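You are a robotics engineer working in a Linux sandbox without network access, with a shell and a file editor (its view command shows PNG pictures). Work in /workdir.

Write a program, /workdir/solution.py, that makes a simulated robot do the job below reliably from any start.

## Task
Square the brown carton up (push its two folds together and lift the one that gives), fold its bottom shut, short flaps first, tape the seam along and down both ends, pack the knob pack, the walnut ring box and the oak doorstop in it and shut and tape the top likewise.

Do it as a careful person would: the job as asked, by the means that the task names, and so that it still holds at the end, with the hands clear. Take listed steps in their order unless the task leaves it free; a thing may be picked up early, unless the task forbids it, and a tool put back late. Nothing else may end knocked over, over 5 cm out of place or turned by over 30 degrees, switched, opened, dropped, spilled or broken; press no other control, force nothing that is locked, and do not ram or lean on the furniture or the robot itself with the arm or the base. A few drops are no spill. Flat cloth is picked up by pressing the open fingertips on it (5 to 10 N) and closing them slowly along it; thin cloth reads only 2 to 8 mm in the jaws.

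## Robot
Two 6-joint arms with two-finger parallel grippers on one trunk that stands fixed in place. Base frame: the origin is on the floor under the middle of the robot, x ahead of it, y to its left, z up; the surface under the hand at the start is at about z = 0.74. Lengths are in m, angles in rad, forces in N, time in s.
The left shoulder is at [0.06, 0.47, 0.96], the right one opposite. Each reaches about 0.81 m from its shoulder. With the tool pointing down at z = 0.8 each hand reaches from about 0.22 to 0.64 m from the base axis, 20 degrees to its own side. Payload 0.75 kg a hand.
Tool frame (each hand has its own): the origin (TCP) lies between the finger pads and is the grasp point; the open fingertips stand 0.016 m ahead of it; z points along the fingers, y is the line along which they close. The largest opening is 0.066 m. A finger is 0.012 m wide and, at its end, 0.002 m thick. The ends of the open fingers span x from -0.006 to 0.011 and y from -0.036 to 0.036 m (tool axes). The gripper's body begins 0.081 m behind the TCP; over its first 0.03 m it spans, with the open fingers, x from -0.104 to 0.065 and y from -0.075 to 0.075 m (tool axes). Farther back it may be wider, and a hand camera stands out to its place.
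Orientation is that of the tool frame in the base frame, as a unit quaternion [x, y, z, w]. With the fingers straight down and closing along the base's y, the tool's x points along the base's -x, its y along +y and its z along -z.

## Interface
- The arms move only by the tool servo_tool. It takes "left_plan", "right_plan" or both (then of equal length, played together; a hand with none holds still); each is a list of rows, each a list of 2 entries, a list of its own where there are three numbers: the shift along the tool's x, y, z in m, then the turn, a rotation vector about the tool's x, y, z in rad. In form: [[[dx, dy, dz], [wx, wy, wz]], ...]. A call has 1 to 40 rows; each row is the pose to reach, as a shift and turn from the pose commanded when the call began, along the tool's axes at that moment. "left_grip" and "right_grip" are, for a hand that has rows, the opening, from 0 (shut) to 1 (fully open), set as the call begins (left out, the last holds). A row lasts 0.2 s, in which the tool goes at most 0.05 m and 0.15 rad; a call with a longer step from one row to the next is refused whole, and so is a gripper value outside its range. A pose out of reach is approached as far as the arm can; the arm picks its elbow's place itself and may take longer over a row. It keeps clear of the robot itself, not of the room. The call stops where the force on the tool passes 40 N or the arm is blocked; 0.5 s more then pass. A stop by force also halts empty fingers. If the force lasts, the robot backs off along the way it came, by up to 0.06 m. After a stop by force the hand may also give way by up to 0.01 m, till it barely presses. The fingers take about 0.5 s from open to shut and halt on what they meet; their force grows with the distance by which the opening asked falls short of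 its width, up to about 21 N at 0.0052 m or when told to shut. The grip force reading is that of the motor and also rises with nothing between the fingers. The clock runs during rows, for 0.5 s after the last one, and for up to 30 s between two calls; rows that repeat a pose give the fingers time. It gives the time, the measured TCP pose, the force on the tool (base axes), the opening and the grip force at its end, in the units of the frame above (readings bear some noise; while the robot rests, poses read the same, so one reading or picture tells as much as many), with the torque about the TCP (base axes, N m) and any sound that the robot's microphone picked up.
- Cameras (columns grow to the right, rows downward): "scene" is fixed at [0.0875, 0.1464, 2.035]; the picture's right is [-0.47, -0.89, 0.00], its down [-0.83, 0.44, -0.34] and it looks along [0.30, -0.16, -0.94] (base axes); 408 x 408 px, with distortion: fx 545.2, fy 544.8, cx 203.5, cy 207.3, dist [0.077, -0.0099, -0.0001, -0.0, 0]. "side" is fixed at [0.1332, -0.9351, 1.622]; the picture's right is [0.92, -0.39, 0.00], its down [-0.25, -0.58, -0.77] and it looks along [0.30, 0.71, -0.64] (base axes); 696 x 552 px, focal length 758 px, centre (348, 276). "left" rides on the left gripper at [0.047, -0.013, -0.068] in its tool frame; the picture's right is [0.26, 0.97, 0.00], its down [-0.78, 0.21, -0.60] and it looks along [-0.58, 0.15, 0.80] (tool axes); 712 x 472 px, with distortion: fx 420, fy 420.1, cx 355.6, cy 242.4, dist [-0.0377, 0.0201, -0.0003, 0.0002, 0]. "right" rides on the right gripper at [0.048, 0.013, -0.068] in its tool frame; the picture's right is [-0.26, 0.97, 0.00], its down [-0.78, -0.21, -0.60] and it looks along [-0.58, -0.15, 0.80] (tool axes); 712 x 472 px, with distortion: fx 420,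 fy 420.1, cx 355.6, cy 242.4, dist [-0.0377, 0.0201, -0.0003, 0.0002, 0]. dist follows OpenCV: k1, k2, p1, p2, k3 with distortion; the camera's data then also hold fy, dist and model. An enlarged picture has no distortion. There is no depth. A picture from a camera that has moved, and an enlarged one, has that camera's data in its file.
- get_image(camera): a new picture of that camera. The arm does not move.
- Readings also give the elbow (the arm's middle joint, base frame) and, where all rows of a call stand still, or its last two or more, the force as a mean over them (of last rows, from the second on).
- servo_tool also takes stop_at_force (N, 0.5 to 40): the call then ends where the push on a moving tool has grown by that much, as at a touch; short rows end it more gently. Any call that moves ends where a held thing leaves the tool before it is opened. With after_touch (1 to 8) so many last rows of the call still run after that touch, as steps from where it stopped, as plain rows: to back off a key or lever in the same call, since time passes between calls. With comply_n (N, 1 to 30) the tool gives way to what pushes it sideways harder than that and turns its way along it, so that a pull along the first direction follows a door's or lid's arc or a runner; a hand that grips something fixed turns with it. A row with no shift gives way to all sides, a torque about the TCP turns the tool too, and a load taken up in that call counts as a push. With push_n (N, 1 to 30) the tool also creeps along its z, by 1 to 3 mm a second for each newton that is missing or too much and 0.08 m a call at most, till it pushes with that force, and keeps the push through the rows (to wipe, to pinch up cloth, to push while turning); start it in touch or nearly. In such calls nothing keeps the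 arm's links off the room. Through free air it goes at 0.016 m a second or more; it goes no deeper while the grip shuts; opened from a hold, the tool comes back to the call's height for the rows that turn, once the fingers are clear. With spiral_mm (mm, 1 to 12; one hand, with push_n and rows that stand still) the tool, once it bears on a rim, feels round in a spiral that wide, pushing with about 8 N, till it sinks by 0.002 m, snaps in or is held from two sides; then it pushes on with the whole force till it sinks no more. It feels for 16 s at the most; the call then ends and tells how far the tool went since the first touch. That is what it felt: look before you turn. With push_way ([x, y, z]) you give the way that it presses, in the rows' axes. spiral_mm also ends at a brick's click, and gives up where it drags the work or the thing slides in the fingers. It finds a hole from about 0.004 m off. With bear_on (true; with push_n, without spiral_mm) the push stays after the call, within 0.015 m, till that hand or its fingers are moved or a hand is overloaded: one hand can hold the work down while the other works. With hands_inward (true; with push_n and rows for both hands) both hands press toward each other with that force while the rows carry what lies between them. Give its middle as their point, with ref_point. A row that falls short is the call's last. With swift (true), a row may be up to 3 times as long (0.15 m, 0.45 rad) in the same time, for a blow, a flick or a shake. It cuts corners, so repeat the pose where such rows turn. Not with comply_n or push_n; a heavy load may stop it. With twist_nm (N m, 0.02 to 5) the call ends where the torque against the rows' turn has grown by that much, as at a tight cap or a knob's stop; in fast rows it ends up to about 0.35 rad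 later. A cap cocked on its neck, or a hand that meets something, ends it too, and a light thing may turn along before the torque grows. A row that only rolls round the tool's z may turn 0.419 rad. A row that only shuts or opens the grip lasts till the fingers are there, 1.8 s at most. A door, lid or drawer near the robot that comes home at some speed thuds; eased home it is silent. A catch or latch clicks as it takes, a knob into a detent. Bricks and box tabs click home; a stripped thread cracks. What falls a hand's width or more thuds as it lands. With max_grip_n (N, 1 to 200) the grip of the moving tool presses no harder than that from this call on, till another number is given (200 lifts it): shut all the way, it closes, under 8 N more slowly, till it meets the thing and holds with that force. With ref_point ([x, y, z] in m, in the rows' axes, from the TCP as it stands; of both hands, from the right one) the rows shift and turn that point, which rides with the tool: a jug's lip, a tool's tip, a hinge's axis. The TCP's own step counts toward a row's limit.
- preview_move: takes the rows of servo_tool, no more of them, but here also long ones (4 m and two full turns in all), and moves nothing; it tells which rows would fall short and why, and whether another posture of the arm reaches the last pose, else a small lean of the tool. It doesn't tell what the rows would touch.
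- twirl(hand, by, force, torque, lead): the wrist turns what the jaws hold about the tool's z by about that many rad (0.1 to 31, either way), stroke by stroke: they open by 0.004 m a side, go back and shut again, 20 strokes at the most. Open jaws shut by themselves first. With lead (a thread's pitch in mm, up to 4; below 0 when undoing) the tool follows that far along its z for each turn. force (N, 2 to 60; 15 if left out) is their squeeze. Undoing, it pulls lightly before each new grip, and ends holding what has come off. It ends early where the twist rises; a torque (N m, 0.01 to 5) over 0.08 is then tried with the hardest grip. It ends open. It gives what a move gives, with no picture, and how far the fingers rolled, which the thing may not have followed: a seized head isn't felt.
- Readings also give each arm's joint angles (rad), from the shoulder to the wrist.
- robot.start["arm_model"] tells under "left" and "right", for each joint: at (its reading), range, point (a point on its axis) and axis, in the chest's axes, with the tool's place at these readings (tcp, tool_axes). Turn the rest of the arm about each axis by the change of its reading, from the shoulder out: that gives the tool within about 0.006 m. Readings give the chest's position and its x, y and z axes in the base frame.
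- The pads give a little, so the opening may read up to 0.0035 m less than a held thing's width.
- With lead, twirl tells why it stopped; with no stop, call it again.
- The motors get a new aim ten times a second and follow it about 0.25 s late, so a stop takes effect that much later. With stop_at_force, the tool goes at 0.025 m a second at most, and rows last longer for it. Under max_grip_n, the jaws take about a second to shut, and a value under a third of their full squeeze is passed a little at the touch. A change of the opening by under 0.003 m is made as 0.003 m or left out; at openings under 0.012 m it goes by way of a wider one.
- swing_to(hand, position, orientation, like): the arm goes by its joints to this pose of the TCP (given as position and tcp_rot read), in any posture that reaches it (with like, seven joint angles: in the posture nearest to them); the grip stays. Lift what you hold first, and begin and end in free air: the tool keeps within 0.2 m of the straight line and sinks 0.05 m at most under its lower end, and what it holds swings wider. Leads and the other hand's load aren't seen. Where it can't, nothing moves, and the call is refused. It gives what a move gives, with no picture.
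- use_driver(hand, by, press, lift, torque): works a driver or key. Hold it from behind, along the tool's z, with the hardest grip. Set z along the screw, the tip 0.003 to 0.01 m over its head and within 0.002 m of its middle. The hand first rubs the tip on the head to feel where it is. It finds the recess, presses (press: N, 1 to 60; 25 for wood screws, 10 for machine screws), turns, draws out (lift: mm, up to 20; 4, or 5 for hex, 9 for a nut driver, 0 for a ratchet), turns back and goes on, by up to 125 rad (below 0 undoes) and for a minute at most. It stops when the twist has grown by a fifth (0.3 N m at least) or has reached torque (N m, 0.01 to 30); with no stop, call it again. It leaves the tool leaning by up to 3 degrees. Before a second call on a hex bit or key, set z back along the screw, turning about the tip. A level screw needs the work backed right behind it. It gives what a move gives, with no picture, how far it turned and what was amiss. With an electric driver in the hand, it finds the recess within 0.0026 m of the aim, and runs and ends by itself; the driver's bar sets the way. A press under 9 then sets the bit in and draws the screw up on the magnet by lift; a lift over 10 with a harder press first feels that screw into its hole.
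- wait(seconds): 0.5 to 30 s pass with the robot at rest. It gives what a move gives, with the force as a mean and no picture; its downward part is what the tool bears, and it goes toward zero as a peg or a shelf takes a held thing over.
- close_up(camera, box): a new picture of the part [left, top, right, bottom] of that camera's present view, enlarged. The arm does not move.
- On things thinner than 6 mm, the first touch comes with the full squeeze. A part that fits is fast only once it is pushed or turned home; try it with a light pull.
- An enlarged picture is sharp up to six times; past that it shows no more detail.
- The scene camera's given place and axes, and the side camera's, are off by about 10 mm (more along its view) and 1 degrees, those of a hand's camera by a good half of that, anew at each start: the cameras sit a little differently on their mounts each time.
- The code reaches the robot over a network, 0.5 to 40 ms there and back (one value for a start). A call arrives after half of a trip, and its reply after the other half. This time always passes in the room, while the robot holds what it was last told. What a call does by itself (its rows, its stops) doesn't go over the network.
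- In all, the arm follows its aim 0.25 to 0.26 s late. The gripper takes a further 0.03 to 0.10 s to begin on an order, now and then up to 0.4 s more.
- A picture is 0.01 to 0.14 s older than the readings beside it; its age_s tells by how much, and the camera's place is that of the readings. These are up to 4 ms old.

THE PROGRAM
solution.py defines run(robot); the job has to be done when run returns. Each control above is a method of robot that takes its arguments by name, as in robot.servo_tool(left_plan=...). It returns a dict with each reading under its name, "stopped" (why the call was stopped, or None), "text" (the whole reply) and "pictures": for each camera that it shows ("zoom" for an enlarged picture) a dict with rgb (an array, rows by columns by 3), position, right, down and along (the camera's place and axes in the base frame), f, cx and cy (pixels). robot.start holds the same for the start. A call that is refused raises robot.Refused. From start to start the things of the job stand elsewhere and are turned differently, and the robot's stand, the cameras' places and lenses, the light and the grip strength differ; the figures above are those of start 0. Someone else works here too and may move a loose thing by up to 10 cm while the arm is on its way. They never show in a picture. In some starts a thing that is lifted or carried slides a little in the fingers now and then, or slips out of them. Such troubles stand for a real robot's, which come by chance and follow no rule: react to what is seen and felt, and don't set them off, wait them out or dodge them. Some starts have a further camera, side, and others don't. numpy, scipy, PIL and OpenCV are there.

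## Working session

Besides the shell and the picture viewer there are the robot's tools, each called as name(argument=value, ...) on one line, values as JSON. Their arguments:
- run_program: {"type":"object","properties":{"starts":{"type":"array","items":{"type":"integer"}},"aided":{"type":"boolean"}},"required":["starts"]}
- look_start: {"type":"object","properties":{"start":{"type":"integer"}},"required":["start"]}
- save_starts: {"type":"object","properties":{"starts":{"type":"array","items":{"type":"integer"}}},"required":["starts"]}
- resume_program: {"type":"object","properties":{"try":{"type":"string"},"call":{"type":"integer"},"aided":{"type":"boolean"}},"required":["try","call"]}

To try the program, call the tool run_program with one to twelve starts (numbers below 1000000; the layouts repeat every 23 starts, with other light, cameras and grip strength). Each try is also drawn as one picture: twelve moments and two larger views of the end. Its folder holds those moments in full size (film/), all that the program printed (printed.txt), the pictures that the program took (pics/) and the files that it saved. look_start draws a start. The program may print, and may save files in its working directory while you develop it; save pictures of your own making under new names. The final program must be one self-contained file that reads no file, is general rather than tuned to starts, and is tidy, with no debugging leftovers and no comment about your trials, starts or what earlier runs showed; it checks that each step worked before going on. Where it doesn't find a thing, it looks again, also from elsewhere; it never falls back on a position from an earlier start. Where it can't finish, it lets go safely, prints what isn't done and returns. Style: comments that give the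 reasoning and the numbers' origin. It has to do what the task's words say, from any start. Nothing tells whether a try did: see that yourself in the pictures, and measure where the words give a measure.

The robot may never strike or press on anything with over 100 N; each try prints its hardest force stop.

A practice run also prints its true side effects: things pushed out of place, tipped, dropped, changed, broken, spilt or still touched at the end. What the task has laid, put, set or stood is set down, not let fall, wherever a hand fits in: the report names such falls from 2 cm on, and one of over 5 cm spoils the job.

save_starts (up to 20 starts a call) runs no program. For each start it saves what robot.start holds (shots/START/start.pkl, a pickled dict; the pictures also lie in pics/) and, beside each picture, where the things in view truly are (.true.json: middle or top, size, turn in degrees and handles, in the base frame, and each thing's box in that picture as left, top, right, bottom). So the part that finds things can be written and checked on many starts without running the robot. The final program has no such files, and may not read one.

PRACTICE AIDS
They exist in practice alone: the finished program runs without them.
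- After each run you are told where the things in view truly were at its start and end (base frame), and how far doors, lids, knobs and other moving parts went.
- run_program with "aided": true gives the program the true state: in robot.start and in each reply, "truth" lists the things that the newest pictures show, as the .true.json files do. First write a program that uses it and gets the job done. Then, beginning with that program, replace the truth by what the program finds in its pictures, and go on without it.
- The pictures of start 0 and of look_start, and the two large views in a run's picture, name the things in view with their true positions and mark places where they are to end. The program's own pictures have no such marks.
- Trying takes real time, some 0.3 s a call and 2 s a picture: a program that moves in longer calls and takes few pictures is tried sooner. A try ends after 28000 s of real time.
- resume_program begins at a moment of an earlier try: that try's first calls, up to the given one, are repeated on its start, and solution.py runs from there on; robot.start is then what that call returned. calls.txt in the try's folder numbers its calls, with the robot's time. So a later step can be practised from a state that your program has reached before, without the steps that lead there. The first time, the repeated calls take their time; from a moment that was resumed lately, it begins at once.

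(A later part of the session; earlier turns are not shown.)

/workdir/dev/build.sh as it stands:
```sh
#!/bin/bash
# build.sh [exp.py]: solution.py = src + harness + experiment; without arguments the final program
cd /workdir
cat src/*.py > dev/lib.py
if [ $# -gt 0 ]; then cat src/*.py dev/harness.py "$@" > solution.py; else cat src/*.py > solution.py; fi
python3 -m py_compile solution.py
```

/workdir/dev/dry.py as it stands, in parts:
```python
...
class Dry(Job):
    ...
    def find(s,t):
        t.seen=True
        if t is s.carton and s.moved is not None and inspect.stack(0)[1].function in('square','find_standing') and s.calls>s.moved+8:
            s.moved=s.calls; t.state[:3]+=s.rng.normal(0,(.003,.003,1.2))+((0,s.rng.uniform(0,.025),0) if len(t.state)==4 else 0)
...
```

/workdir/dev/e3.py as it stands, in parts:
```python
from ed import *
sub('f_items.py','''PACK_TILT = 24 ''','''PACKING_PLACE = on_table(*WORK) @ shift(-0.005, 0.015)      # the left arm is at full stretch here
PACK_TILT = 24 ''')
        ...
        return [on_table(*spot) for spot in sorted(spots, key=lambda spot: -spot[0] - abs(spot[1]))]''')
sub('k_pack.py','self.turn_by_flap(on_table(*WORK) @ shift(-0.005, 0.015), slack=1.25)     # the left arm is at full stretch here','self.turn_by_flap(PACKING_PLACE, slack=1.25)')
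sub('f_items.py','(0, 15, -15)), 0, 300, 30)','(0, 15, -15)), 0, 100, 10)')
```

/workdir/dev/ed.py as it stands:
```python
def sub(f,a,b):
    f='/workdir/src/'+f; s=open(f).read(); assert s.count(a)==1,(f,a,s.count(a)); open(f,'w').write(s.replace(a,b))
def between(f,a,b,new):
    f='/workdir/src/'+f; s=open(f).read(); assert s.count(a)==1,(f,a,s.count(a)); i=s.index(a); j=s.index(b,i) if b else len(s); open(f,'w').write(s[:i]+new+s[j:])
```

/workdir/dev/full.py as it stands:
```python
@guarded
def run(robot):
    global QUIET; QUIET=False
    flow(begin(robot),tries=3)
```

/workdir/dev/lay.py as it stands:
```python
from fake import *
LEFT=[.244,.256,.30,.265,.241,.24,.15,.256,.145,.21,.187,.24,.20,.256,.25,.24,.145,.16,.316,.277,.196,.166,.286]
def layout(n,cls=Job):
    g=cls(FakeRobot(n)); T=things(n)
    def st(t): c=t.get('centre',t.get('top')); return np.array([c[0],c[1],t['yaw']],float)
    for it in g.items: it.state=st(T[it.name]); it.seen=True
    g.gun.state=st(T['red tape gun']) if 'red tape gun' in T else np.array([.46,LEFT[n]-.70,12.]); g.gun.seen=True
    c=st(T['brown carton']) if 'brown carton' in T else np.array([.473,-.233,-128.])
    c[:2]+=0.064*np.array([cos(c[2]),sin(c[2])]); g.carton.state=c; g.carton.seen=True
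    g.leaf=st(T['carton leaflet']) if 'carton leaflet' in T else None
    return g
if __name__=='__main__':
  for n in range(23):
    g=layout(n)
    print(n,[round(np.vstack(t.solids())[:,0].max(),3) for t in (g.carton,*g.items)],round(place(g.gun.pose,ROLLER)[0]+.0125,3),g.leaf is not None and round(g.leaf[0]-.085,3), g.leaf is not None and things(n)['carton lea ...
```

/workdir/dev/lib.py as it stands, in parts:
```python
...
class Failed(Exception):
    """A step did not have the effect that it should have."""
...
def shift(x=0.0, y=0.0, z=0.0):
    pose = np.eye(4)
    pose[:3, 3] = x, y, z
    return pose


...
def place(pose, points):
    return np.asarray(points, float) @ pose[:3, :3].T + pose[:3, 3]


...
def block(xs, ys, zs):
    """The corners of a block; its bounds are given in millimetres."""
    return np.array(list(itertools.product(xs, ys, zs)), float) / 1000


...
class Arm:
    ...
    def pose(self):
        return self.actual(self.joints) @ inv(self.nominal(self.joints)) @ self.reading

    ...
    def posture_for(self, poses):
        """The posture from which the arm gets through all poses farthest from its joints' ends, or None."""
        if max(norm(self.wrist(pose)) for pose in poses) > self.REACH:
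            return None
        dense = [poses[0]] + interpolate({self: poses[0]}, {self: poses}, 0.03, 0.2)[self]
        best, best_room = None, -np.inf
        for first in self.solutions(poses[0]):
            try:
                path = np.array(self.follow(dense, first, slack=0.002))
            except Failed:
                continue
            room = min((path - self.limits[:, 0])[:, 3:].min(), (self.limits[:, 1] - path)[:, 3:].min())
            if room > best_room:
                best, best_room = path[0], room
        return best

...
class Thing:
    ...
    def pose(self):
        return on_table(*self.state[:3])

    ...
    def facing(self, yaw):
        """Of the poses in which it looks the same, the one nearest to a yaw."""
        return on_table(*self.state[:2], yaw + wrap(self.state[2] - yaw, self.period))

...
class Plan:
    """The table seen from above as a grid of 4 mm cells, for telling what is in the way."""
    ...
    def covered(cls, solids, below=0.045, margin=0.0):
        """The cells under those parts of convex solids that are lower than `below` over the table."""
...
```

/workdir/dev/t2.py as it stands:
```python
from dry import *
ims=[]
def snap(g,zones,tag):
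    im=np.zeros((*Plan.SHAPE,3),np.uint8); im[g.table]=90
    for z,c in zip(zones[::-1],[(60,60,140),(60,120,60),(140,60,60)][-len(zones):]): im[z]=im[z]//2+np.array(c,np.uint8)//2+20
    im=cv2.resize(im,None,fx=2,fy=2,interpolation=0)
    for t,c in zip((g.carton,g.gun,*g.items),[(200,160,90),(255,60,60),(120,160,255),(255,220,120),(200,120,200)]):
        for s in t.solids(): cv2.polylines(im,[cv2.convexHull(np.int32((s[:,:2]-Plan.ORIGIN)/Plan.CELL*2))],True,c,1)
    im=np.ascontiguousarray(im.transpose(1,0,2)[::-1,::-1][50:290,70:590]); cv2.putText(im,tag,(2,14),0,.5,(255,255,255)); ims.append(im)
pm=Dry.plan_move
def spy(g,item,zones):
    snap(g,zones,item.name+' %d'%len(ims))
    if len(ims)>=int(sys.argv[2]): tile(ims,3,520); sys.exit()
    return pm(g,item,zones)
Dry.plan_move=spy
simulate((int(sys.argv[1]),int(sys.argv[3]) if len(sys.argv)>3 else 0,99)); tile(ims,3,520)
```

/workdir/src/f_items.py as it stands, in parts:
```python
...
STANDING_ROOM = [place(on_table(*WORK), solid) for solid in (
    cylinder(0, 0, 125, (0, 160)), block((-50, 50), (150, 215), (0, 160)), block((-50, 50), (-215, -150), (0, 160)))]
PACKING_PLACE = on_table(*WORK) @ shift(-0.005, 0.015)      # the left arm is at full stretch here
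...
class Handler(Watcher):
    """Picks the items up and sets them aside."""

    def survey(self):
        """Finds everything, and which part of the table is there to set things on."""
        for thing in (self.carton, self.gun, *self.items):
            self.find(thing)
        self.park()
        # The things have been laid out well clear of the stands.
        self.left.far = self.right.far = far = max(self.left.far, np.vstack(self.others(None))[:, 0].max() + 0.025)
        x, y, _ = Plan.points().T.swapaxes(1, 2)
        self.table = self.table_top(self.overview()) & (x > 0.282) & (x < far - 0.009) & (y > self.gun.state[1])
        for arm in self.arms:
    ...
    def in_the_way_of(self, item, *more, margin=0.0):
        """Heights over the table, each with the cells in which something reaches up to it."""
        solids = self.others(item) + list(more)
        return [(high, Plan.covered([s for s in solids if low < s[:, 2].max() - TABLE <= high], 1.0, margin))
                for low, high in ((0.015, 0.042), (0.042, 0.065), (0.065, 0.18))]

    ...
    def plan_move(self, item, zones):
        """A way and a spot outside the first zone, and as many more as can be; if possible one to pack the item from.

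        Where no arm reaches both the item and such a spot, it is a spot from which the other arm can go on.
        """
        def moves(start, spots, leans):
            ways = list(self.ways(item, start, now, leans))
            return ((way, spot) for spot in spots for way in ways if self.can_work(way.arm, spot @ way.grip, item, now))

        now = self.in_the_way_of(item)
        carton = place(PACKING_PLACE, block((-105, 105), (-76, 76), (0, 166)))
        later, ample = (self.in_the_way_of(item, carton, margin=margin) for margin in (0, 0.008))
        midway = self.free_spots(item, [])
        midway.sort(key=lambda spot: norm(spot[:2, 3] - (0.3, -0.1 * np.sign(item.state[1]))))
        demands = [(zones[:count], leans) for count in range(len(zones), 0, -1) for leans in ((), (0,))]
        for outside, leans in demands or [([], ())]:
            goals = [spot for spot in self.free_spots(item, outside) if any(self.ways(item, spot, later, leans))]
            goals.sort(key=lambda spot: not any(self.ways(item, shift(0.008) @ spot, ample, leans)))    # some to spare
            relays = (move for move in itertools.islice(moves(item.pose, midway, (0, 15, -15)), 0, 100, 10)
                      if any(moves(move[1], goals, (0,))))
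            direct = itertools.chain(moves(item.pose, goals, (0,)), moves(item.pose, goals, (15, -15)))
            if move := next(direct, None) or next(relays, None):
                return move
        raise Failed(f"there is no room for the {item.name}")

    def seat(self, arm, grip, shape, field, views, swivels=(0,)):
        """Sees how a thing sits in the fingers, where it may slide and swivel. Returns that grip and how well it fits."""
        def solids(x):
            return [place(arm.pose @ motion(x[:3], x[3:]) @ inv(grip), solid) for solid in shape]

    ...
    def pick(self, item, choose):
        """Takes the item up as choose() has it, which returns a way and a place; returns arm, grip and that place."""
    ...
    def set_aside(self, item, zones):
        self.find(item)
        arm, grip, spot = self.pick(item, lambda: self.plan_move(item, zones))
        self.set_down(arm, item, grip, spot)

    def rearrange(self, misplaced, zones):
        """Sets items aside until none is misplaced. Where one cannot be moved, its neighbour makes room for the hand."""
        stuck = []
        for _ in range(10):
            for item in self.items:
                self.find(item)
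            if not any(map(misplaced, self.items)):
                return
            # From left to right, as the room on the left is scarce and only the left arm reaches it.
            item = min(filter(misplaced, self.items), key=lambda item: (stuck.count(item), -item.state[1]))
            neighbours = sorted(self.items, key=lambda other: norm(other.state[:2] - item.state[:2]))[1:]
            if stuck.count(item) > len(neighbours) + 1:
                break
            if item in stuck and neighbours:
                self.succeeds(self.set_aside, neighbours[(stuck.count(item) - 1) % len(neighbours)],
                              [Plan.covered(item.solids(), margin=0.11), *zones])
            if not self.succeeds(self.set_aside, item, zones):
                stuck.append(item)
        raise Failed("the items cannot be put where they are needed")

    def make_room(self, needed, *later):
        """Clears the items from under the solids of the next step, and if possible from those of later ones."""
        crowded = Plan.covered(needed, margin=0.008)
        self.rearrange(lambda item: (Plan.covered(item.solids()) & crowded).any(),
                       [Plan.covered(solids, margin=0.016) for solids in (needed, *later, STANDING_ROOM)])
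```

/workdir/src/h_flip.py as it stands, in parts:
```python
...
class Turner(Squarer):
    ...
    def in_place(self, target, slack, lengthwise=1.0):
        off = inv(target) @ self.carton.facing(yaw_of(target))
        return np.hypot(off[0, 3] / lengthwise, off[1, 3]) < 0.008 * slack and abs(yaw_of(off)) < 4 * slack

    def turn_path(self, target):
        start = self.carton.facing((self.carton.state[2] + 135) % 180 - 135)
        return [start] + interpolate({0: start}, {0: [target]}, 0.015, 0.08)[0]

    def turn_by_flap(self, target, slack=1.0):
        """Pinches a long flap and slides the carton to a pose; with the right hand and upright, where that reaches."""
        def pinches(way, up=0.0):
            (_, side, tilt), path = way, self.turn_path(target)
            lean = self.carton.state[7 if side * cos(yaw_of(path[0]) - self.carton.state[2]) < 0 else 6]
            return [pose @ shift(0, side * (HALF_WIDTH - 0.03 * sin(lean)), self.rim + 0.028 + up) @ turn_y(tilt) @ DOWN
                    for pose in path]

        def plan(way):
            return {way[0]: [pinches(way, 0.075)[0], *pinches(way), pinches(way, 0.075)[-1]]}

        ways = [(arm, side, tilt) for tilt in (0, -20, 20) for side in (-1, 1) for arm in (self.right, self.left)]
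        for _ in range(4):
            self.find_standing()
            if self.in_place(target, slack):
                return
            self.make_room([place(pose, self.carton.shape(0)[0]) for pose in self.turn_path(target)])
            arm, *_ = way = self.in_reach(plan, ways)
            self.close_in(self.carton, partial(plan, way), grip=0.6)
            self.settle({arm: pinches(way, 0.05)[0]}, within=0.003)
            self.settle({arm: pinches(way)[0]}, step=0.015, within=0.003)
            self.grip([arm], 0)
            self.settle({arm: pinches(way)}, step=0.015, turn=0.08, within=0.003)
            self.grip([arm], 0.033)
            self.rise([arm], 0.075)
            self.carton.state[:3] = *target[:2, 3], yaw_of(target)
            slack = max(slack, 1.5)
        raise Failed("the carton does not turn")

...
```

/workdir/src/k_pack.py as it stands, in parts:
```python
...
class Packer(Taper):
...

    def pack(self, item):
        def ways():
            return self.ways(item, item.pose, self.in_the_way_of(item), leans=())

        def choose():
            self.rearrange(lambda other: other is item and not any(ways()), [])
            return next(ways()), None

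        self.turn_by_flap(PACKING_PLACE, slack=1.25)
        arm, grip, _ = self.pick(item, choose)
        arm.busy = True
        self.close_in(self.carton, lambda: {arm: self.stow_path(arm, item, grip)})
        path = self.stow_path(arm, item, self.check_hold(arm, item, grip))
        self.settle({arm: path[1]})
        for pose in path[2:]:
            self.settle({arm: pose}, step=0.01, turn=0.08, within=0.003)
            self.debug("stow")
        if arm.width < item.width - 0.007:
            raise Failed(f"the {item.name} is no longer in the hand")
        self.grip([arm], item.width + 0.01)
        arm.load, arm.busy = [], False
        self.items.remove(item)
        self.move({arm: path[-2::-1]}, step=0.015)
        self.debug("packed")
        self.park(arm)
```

View /workdir/dev/m.png

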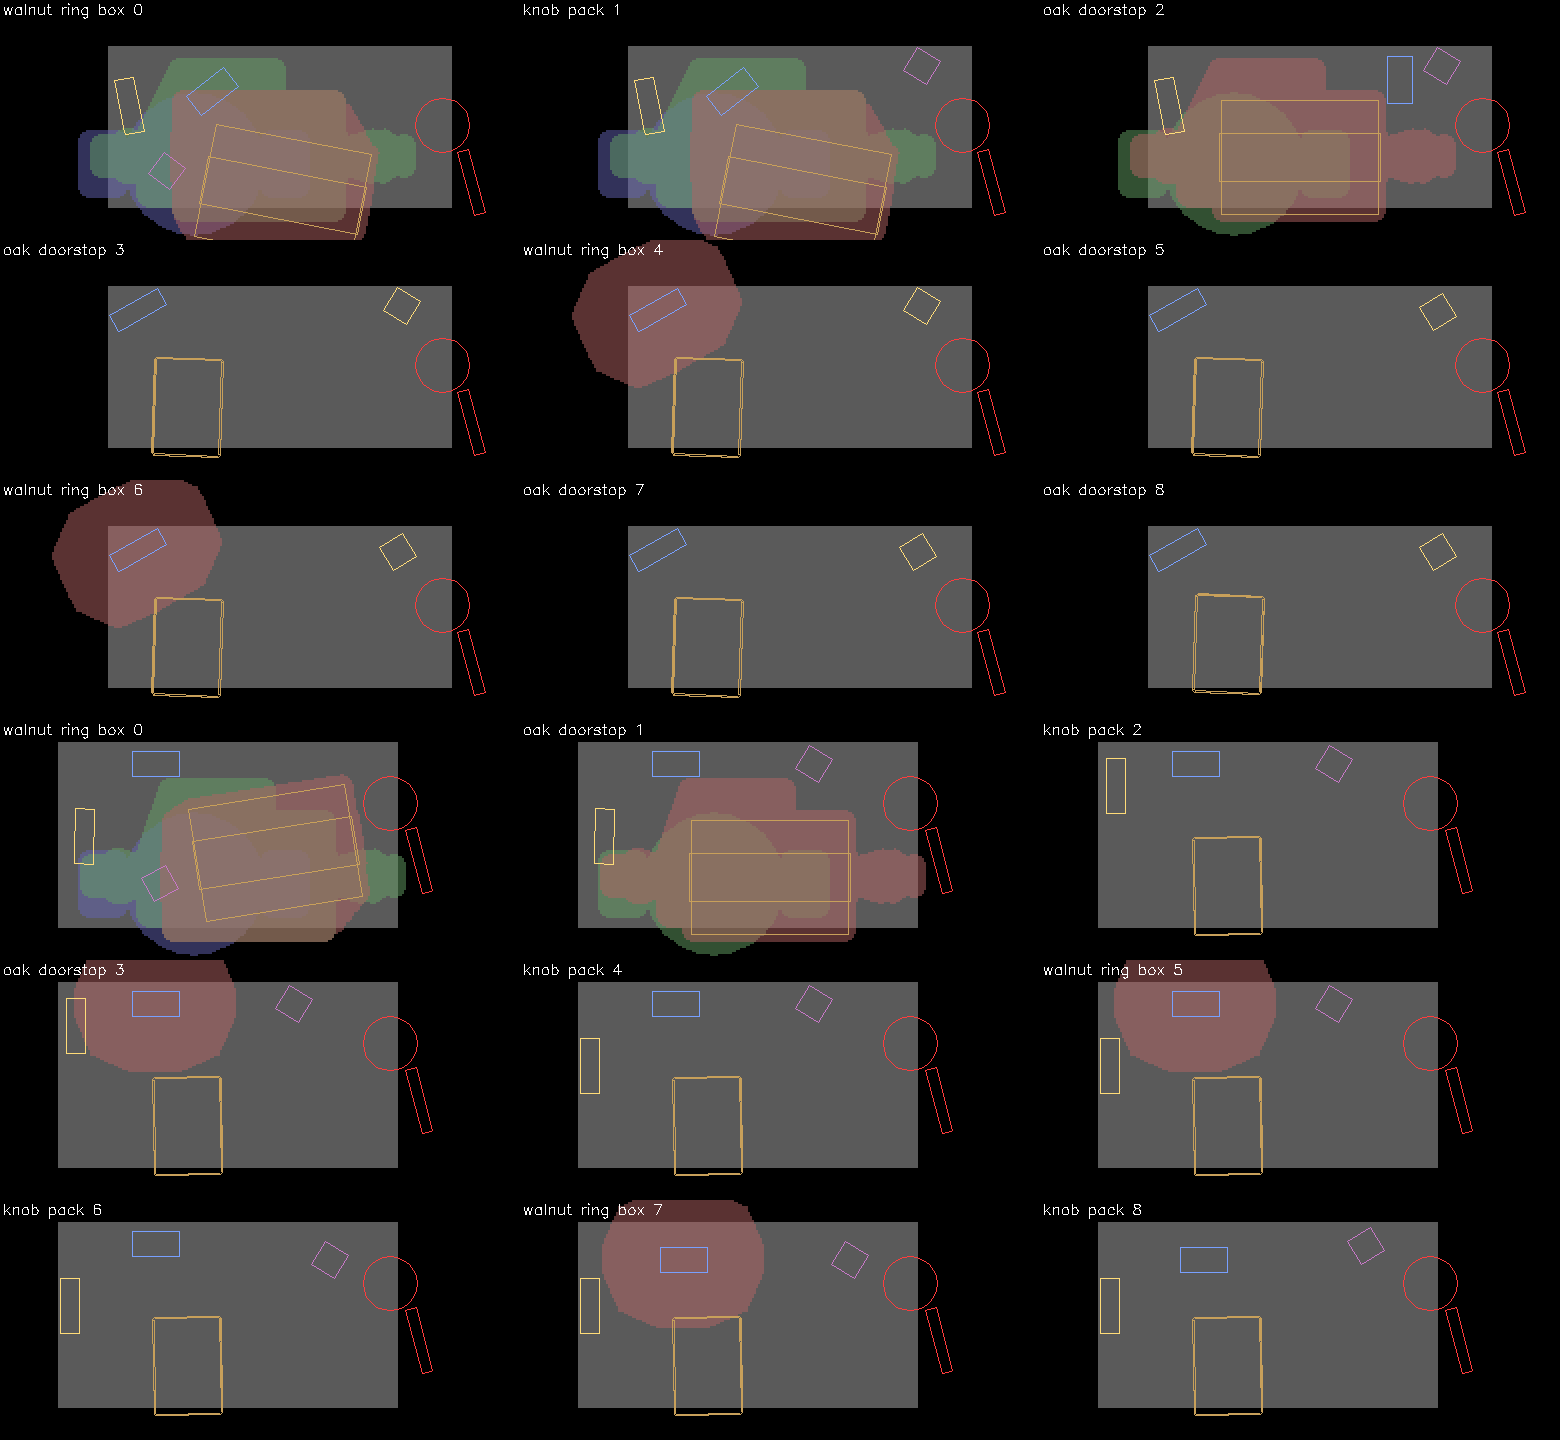

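```bash
cd /workdir/dev; cat > /tmp/e.py <<'EOF'
from ed import *
sub('h_flip.py','''        ways = [(arm, side, tilt) for tilt in (0, -20, 20) for side in (-1, 1) for arm in (self.right, self.left)]
''','''        free = [arm for arm in (self.right, self.left) if not arm.load]
        ways = [(arm, side, tilt) for tilt in (0, -20, 20) for side in (-1, 1) for arm in free]
''')
sub('h_flip.py','''            self.make_room([place(pose, self.carton.shape(0)[0]) for pose in self.turn_path(target)])
            arm, *_ = way''','''            if len(free) == 2:
                self.make_room([place(pose, self.carton.shape(0)[0]) for pose in self.turn_path(target)])
            arm, *_ = way''')
sub('f_items.py','''        carton = place(PACKING_PLACE, block((-105, 105), (-76, 76), (0, 166)))
''','''        carton = place(self.carton_at_pick, block((-105, 105), (-76, 76), (0, 166)))
''')
sub('f_items.py','''        raise Failed(f"there is no room for the {item.name}")

    def seat''','''        return None

    def seat''')
sub('f_items.py','''    """Picks the items up and sets them aside."""
''','''    """Picks the items up and sets them aside."""

    carton_at_pick = PACKING_PLACE      # where the carton will stand when the next item is taken for packing
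''')
sub('f_items.py','''        self.find(item)
        arm, grip, spot = self.pick(item, lambda: self.plan_move(item, zones))
''','''        def choose():
            if move := self.plan_move(item, zones):
                return move
            raise Failed(f"there is no room for the {item.name}")

        self.find(item)
        arm, grip, spot = self.pick(item, choose)
''')
sub('f_items.py','''[Plan.covered(item.solids(), margin=0.11), *zones])''','''[Plan.covered(item.solids(), margin=0.11), *zones, Plan.covered(STANDING_ROOM)])''')
sub('k_pack.py','''        def choose():
            self.rearrange(lambda other: other is item and not any(ways()), [])
            return next(ways()), None

        self.turn_by_flap(PACKING_PLACE, slack=1.25)
        arm, grip, _ = self.pick(item, choose)
        arm.busy = True
''','''        def choose():
            if not any(ways()) and not self.plan_move(item, []):    # then the carton makes way for the hand
                aside = PACKING_PLACE @ shift(y=-0.14 if item.state[1] > -0.06 else 0.08)
                self.turn_by_flap(aside, slack=2.5)
                self.carton_at_pick = aside
            self.rearrange(lambda other: other is item and not any(ways()), [])
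            return next(ways()), None

        self.carton_at_pick = PACKING_PLACE
        self.turn_by_flap(PACKING_PLACE, slack=1.25)
        self.find(item)
        arm, grip, _ = self.pick(item, choose)
        if self.carton_at_pick is not PACKING_PLACE:
            self.turn_by_flap(PACKING_PLACE, slack=1.25)
        arm.busy = True
''')
EOF
PYTHONPATH=. python3 /tmp/e.py; ./build.sh; time OMP_NUM_THREADS=1 python3 dry.py [0,1,2] 99 6 11 12 14 15 21 | cut -c1-150 | sed 's/set_aside>pick>pick>close_in><lambda>>//'
```

```text
11 0 13s woo||||kk|o|w||
6 0 18s wko||||k|oo|w||
12 0 12s ok||||kk|o|w||
14 0 13s wo||||kk
    !set_aside>pick>pick>close_in>choose: there is no room for the knob pack ok|o|w||
15 0 16s wo||||kk|o|ww||
21 0 14s kwo||||k|oo|w||
6 1 11s (knob [ -0.01   0.05 -14.36])wko||||k|o|w||
11 1 13s (knob [-0.02 -0.   11.5 ])woo||||kk|o|w||
12 1 15s (tape [ 0.04 -0.05 -6.99])oko||||k|oo|w||
14 1 13s (waln [-0.01 -0.   13.74])wo||||kk
    !set_aside>pick>pick>close_in>choose: there is no room for the knob pack ok|o|w||
15 1 9s (knob [ 0.   -0.05  7.79])wok||||k|o|w||
21 1 14s (knob [-0.07  0.03 -7.06])wok||||kk|o|w||
6 2 16s (knob [ 0.01  0.01 -9.56])wko||||k|oo|w||
12 2 34s (knob [ -0.02   0.03 -10.25])okko|||o
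    !set_aside>pick>pick>close_in>choose: there is no room for the oak doorstop wo|k|o|ww||
14 2 12s (waln [ 0.01  0.01 13.5 ])wo||||kk
    !set_aside>pick>pick>close_in>choose: there is no room for the knob pack ok|o|w||
11 2 55s (oak  [ 0.   -0.03  2.91])woo||||kk
    !set_aside>pick>pick>close_in>choose: there is no room for the knob pack wk|o|ww
    !set_aside>pick>pick>close_in>choose: there is no room for the walnut ring box w
    !set_aside>pick>pick>close_in>choose: there is no room for the walnut ring box wwwNOT DONE packing the walnut ring box 
    x walnut pack 9 
    x walnut pack>grip 9
15 2 10s (oak  [ -0.07   0.01 -16.14])wo||||kk|o|w||
21 2 17s (knob [ 0.02  0.05 13.68])wk
    !set_aside>pick>pick>close_in>choose: there is no room for the knob pack oook||||kk|o|w||
real	2m37.360s
user	5m3.292s
sys	0m0.303s
```

```bash
cd /workdir/dev; python3 t2.py 11 15 2
```

```text
11 2 66s (oak  [ 0.   -0.03  2.91])woo||||kk
    !set_aside>pick>pick>close_in>choose: there is no room for the knob pack wk|o|ww
    !set_aside>pick>pick>close_in>choose: there is no room for the walnut ring box w
    !set_aside>pick>pick>close_in>choose: there is no room for the walnut ring box wwwNOT DONE packing the walnut ring box 
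    x walnut pack 9 
    x walnut pack>grip 9
```

View /workdir/dev/m.png

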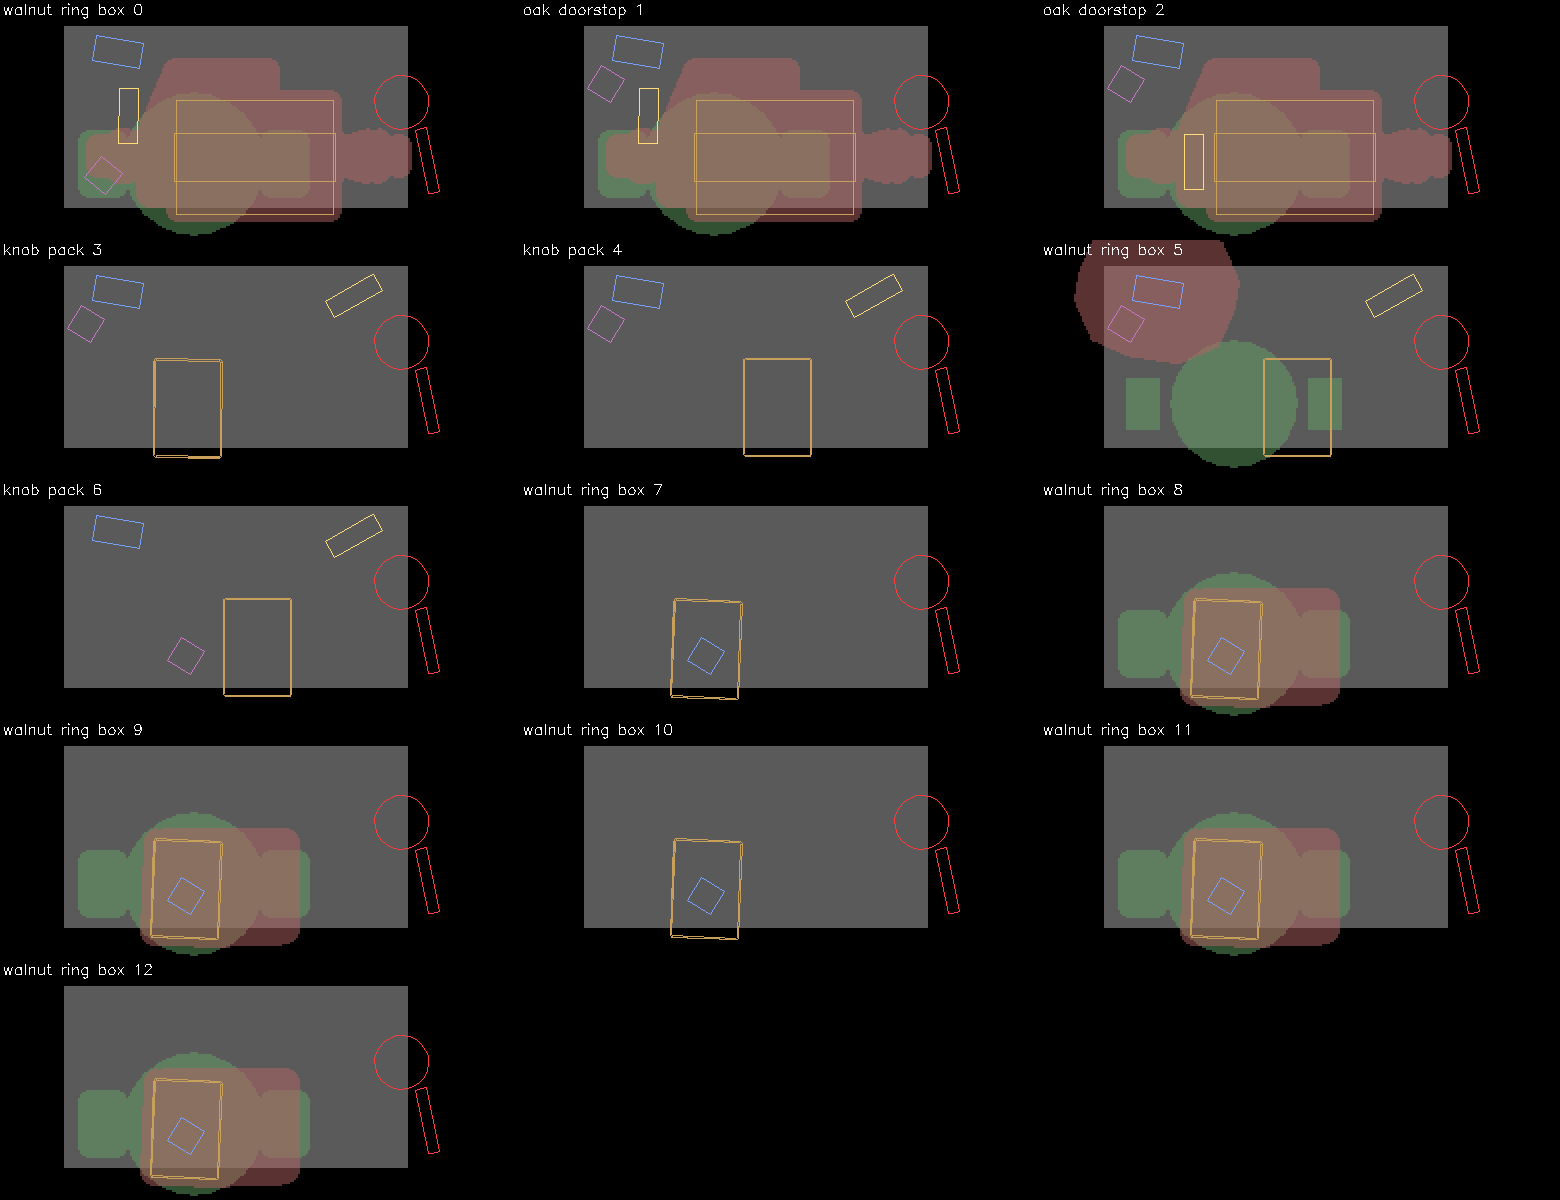

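```bash
cd /workdir/dev; cat > /tmp/e.py <<'EOF'
from ed import *
between('k_pack.py','    def pack(self, item):','        arm.busy = True','''    def packing_ways(self, item):
        return self.ways(item, item.pose, self.in_the_way_of(item), leans=())

    def gets_at(self, item, carton):
        """Whether the item could be taken for packing, at once or after being set elsewhere, with the carton at a pose."""
        state, self.carton.state = self.carton.state, np.r_[carton[:2, 3], 0, self.carton.state[3:]]
        self.carton_at_pick = carton
        result = any(self.packing_ways(item)) or self.plan_move(item, [])
        self.carton.state, self.carton_at_pick = state, PACKING_PLACE
        return result

    def pack(self, item):
        def choose():
            aside = PACKING_PLACE @ shift(y=-0.14 if item.state[1] > -0.06 else 0.08)
            if not self.gets_at(item, self.carton.facing(0)) and self.gets_at(item, aside):
                self.turn_by_flap(aside, slack=2.5)     # the other hand slides it back
            self.carton_at_pick = self.carton.facing(0)
            self.rearrange(lambda other: other is item and not any(self.packing_ways(item)), [])
            return next(self.packing_ways(item)), None

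        self.turn_by_flap(PACKING_PLACE, slack=1.25)
        self.find(item)
        arm, grip, _ = self.pick(item, choose)
        if not self.in_place(PACKING_PLACE, slack=2.5):
            self.turn_by_flap(PACKING_PLACE, slack=1.25)
''')
sub('k_pack.py','''        self.carton_at_pick = carton
        result = any(self.packing_ways(item)) or self.plan_move(item, [])
        self.carton.state, self.carton_at_pick = state, PACKING_PLACE
''','''        result = any(self.packing_ways(item)) or self.plan_move(item, [])
        self.carton.state = state
''')
sub('k_pack.py','''            self.carton_at_pick = self.carton.facing(0)
''','')
sub('f_items.py','''
    carton_at_pick = PACKING_PLACE      # where the carton will stand when the next item is taken for packing
''','''
    packing = False     # the carton stands where it will while the next item is taken up
''')
sub('f_items.py','carton = place(self.carton_at_pick, block(','carton = place(self.carton.facing(0) if self.packing else PACKING_PLACE, block(')
sub('k_pack.py','''        self.turn_by_flap(PACKING_PLACE, slack=1.25)
        self.find(item)
''','''        self.packing = False
        self.turn_by_flap(PACKING_PLACE, slack=1.25)
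        self.packing = True
        self.find(item)
''')
sub('h_flip.py','''                self.make_room([place(pose, self.carton.shape(0)[0]) for pose in self.turn_path(target)])
            arm''','''                self.make_room(self.swept(target))
            arm''')
sub('h_flip.py','''            self.make_room([place(pose, self.carton.shape(0)[0]) for pose in self.turn_path(target)])
            tilt''','''            self.make_room(self.swept(target))
            tilt''')
sub('h_flip.py','''    def turn_by_flap(self, target, slack=1.0):''','''    def swept(self, target):
        return [place(pose, self.carton.shape(0)[0]) for pose in self.turn_path(target)[1:]]

    def turn_by_flap(self, target, slack=1.0):''')
EOF
PYTHONPATH=. python3 /tmp/e.py; ./build.sh; time OMP_NUM_THREADS=1 python3 dry.py [0,2] 99 6 11 14 15 21 | cut -c1-150 | sed 's/set_aside>pick>pick>close_in>//'
```

```text
11 0 14s woo||||kk|o|w||
6 0 21s wko||||k|oo|w||
14 0 21s wo||||kk
    !choose: there is no room for the knob pack okok|o|w||
15 0 18s wo||||kk|o|ww||
21 0 15s kwo||||k|oo|w||
6 2 36s (knob [ 0.01  0.01 -9.56])wko||||k|oo
    !choose: there is no room for the oak doorstop wo
    !choose: there is no room for the oak doorstop wo
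    !choose: there is no room for the oak doorstop oo|w||
11 2 29s (oak  [ 0.   -0.03  2.91])woo||||kk
    !choose: there is no room for the knob pack wk|o|w||
15 2 13s (oak  [ -0.07   0.01 -16.14])wo||||kk|o|w||
14 2 21s (waln [ 0.01  0.01 13.5 ])wo||||kk
    !choose: there is no room for the knob pack okok|o|w||
21 2 22s (knob [ 0.02  0.05 13.68])wk
    !choose: there is no room for the knob pack oook||||kk|o|w||
real	1m54.921s
user	3m29.410s
sys	0m0.226s
```

```bash
cd /workdir/dev; ./build.sh dev/full.py; (OMP_NUM_THREADS=1 nohup python3 dry.py [3,4] 99 > dry.txt 2>&1 &)
```

```text
(no output)
```

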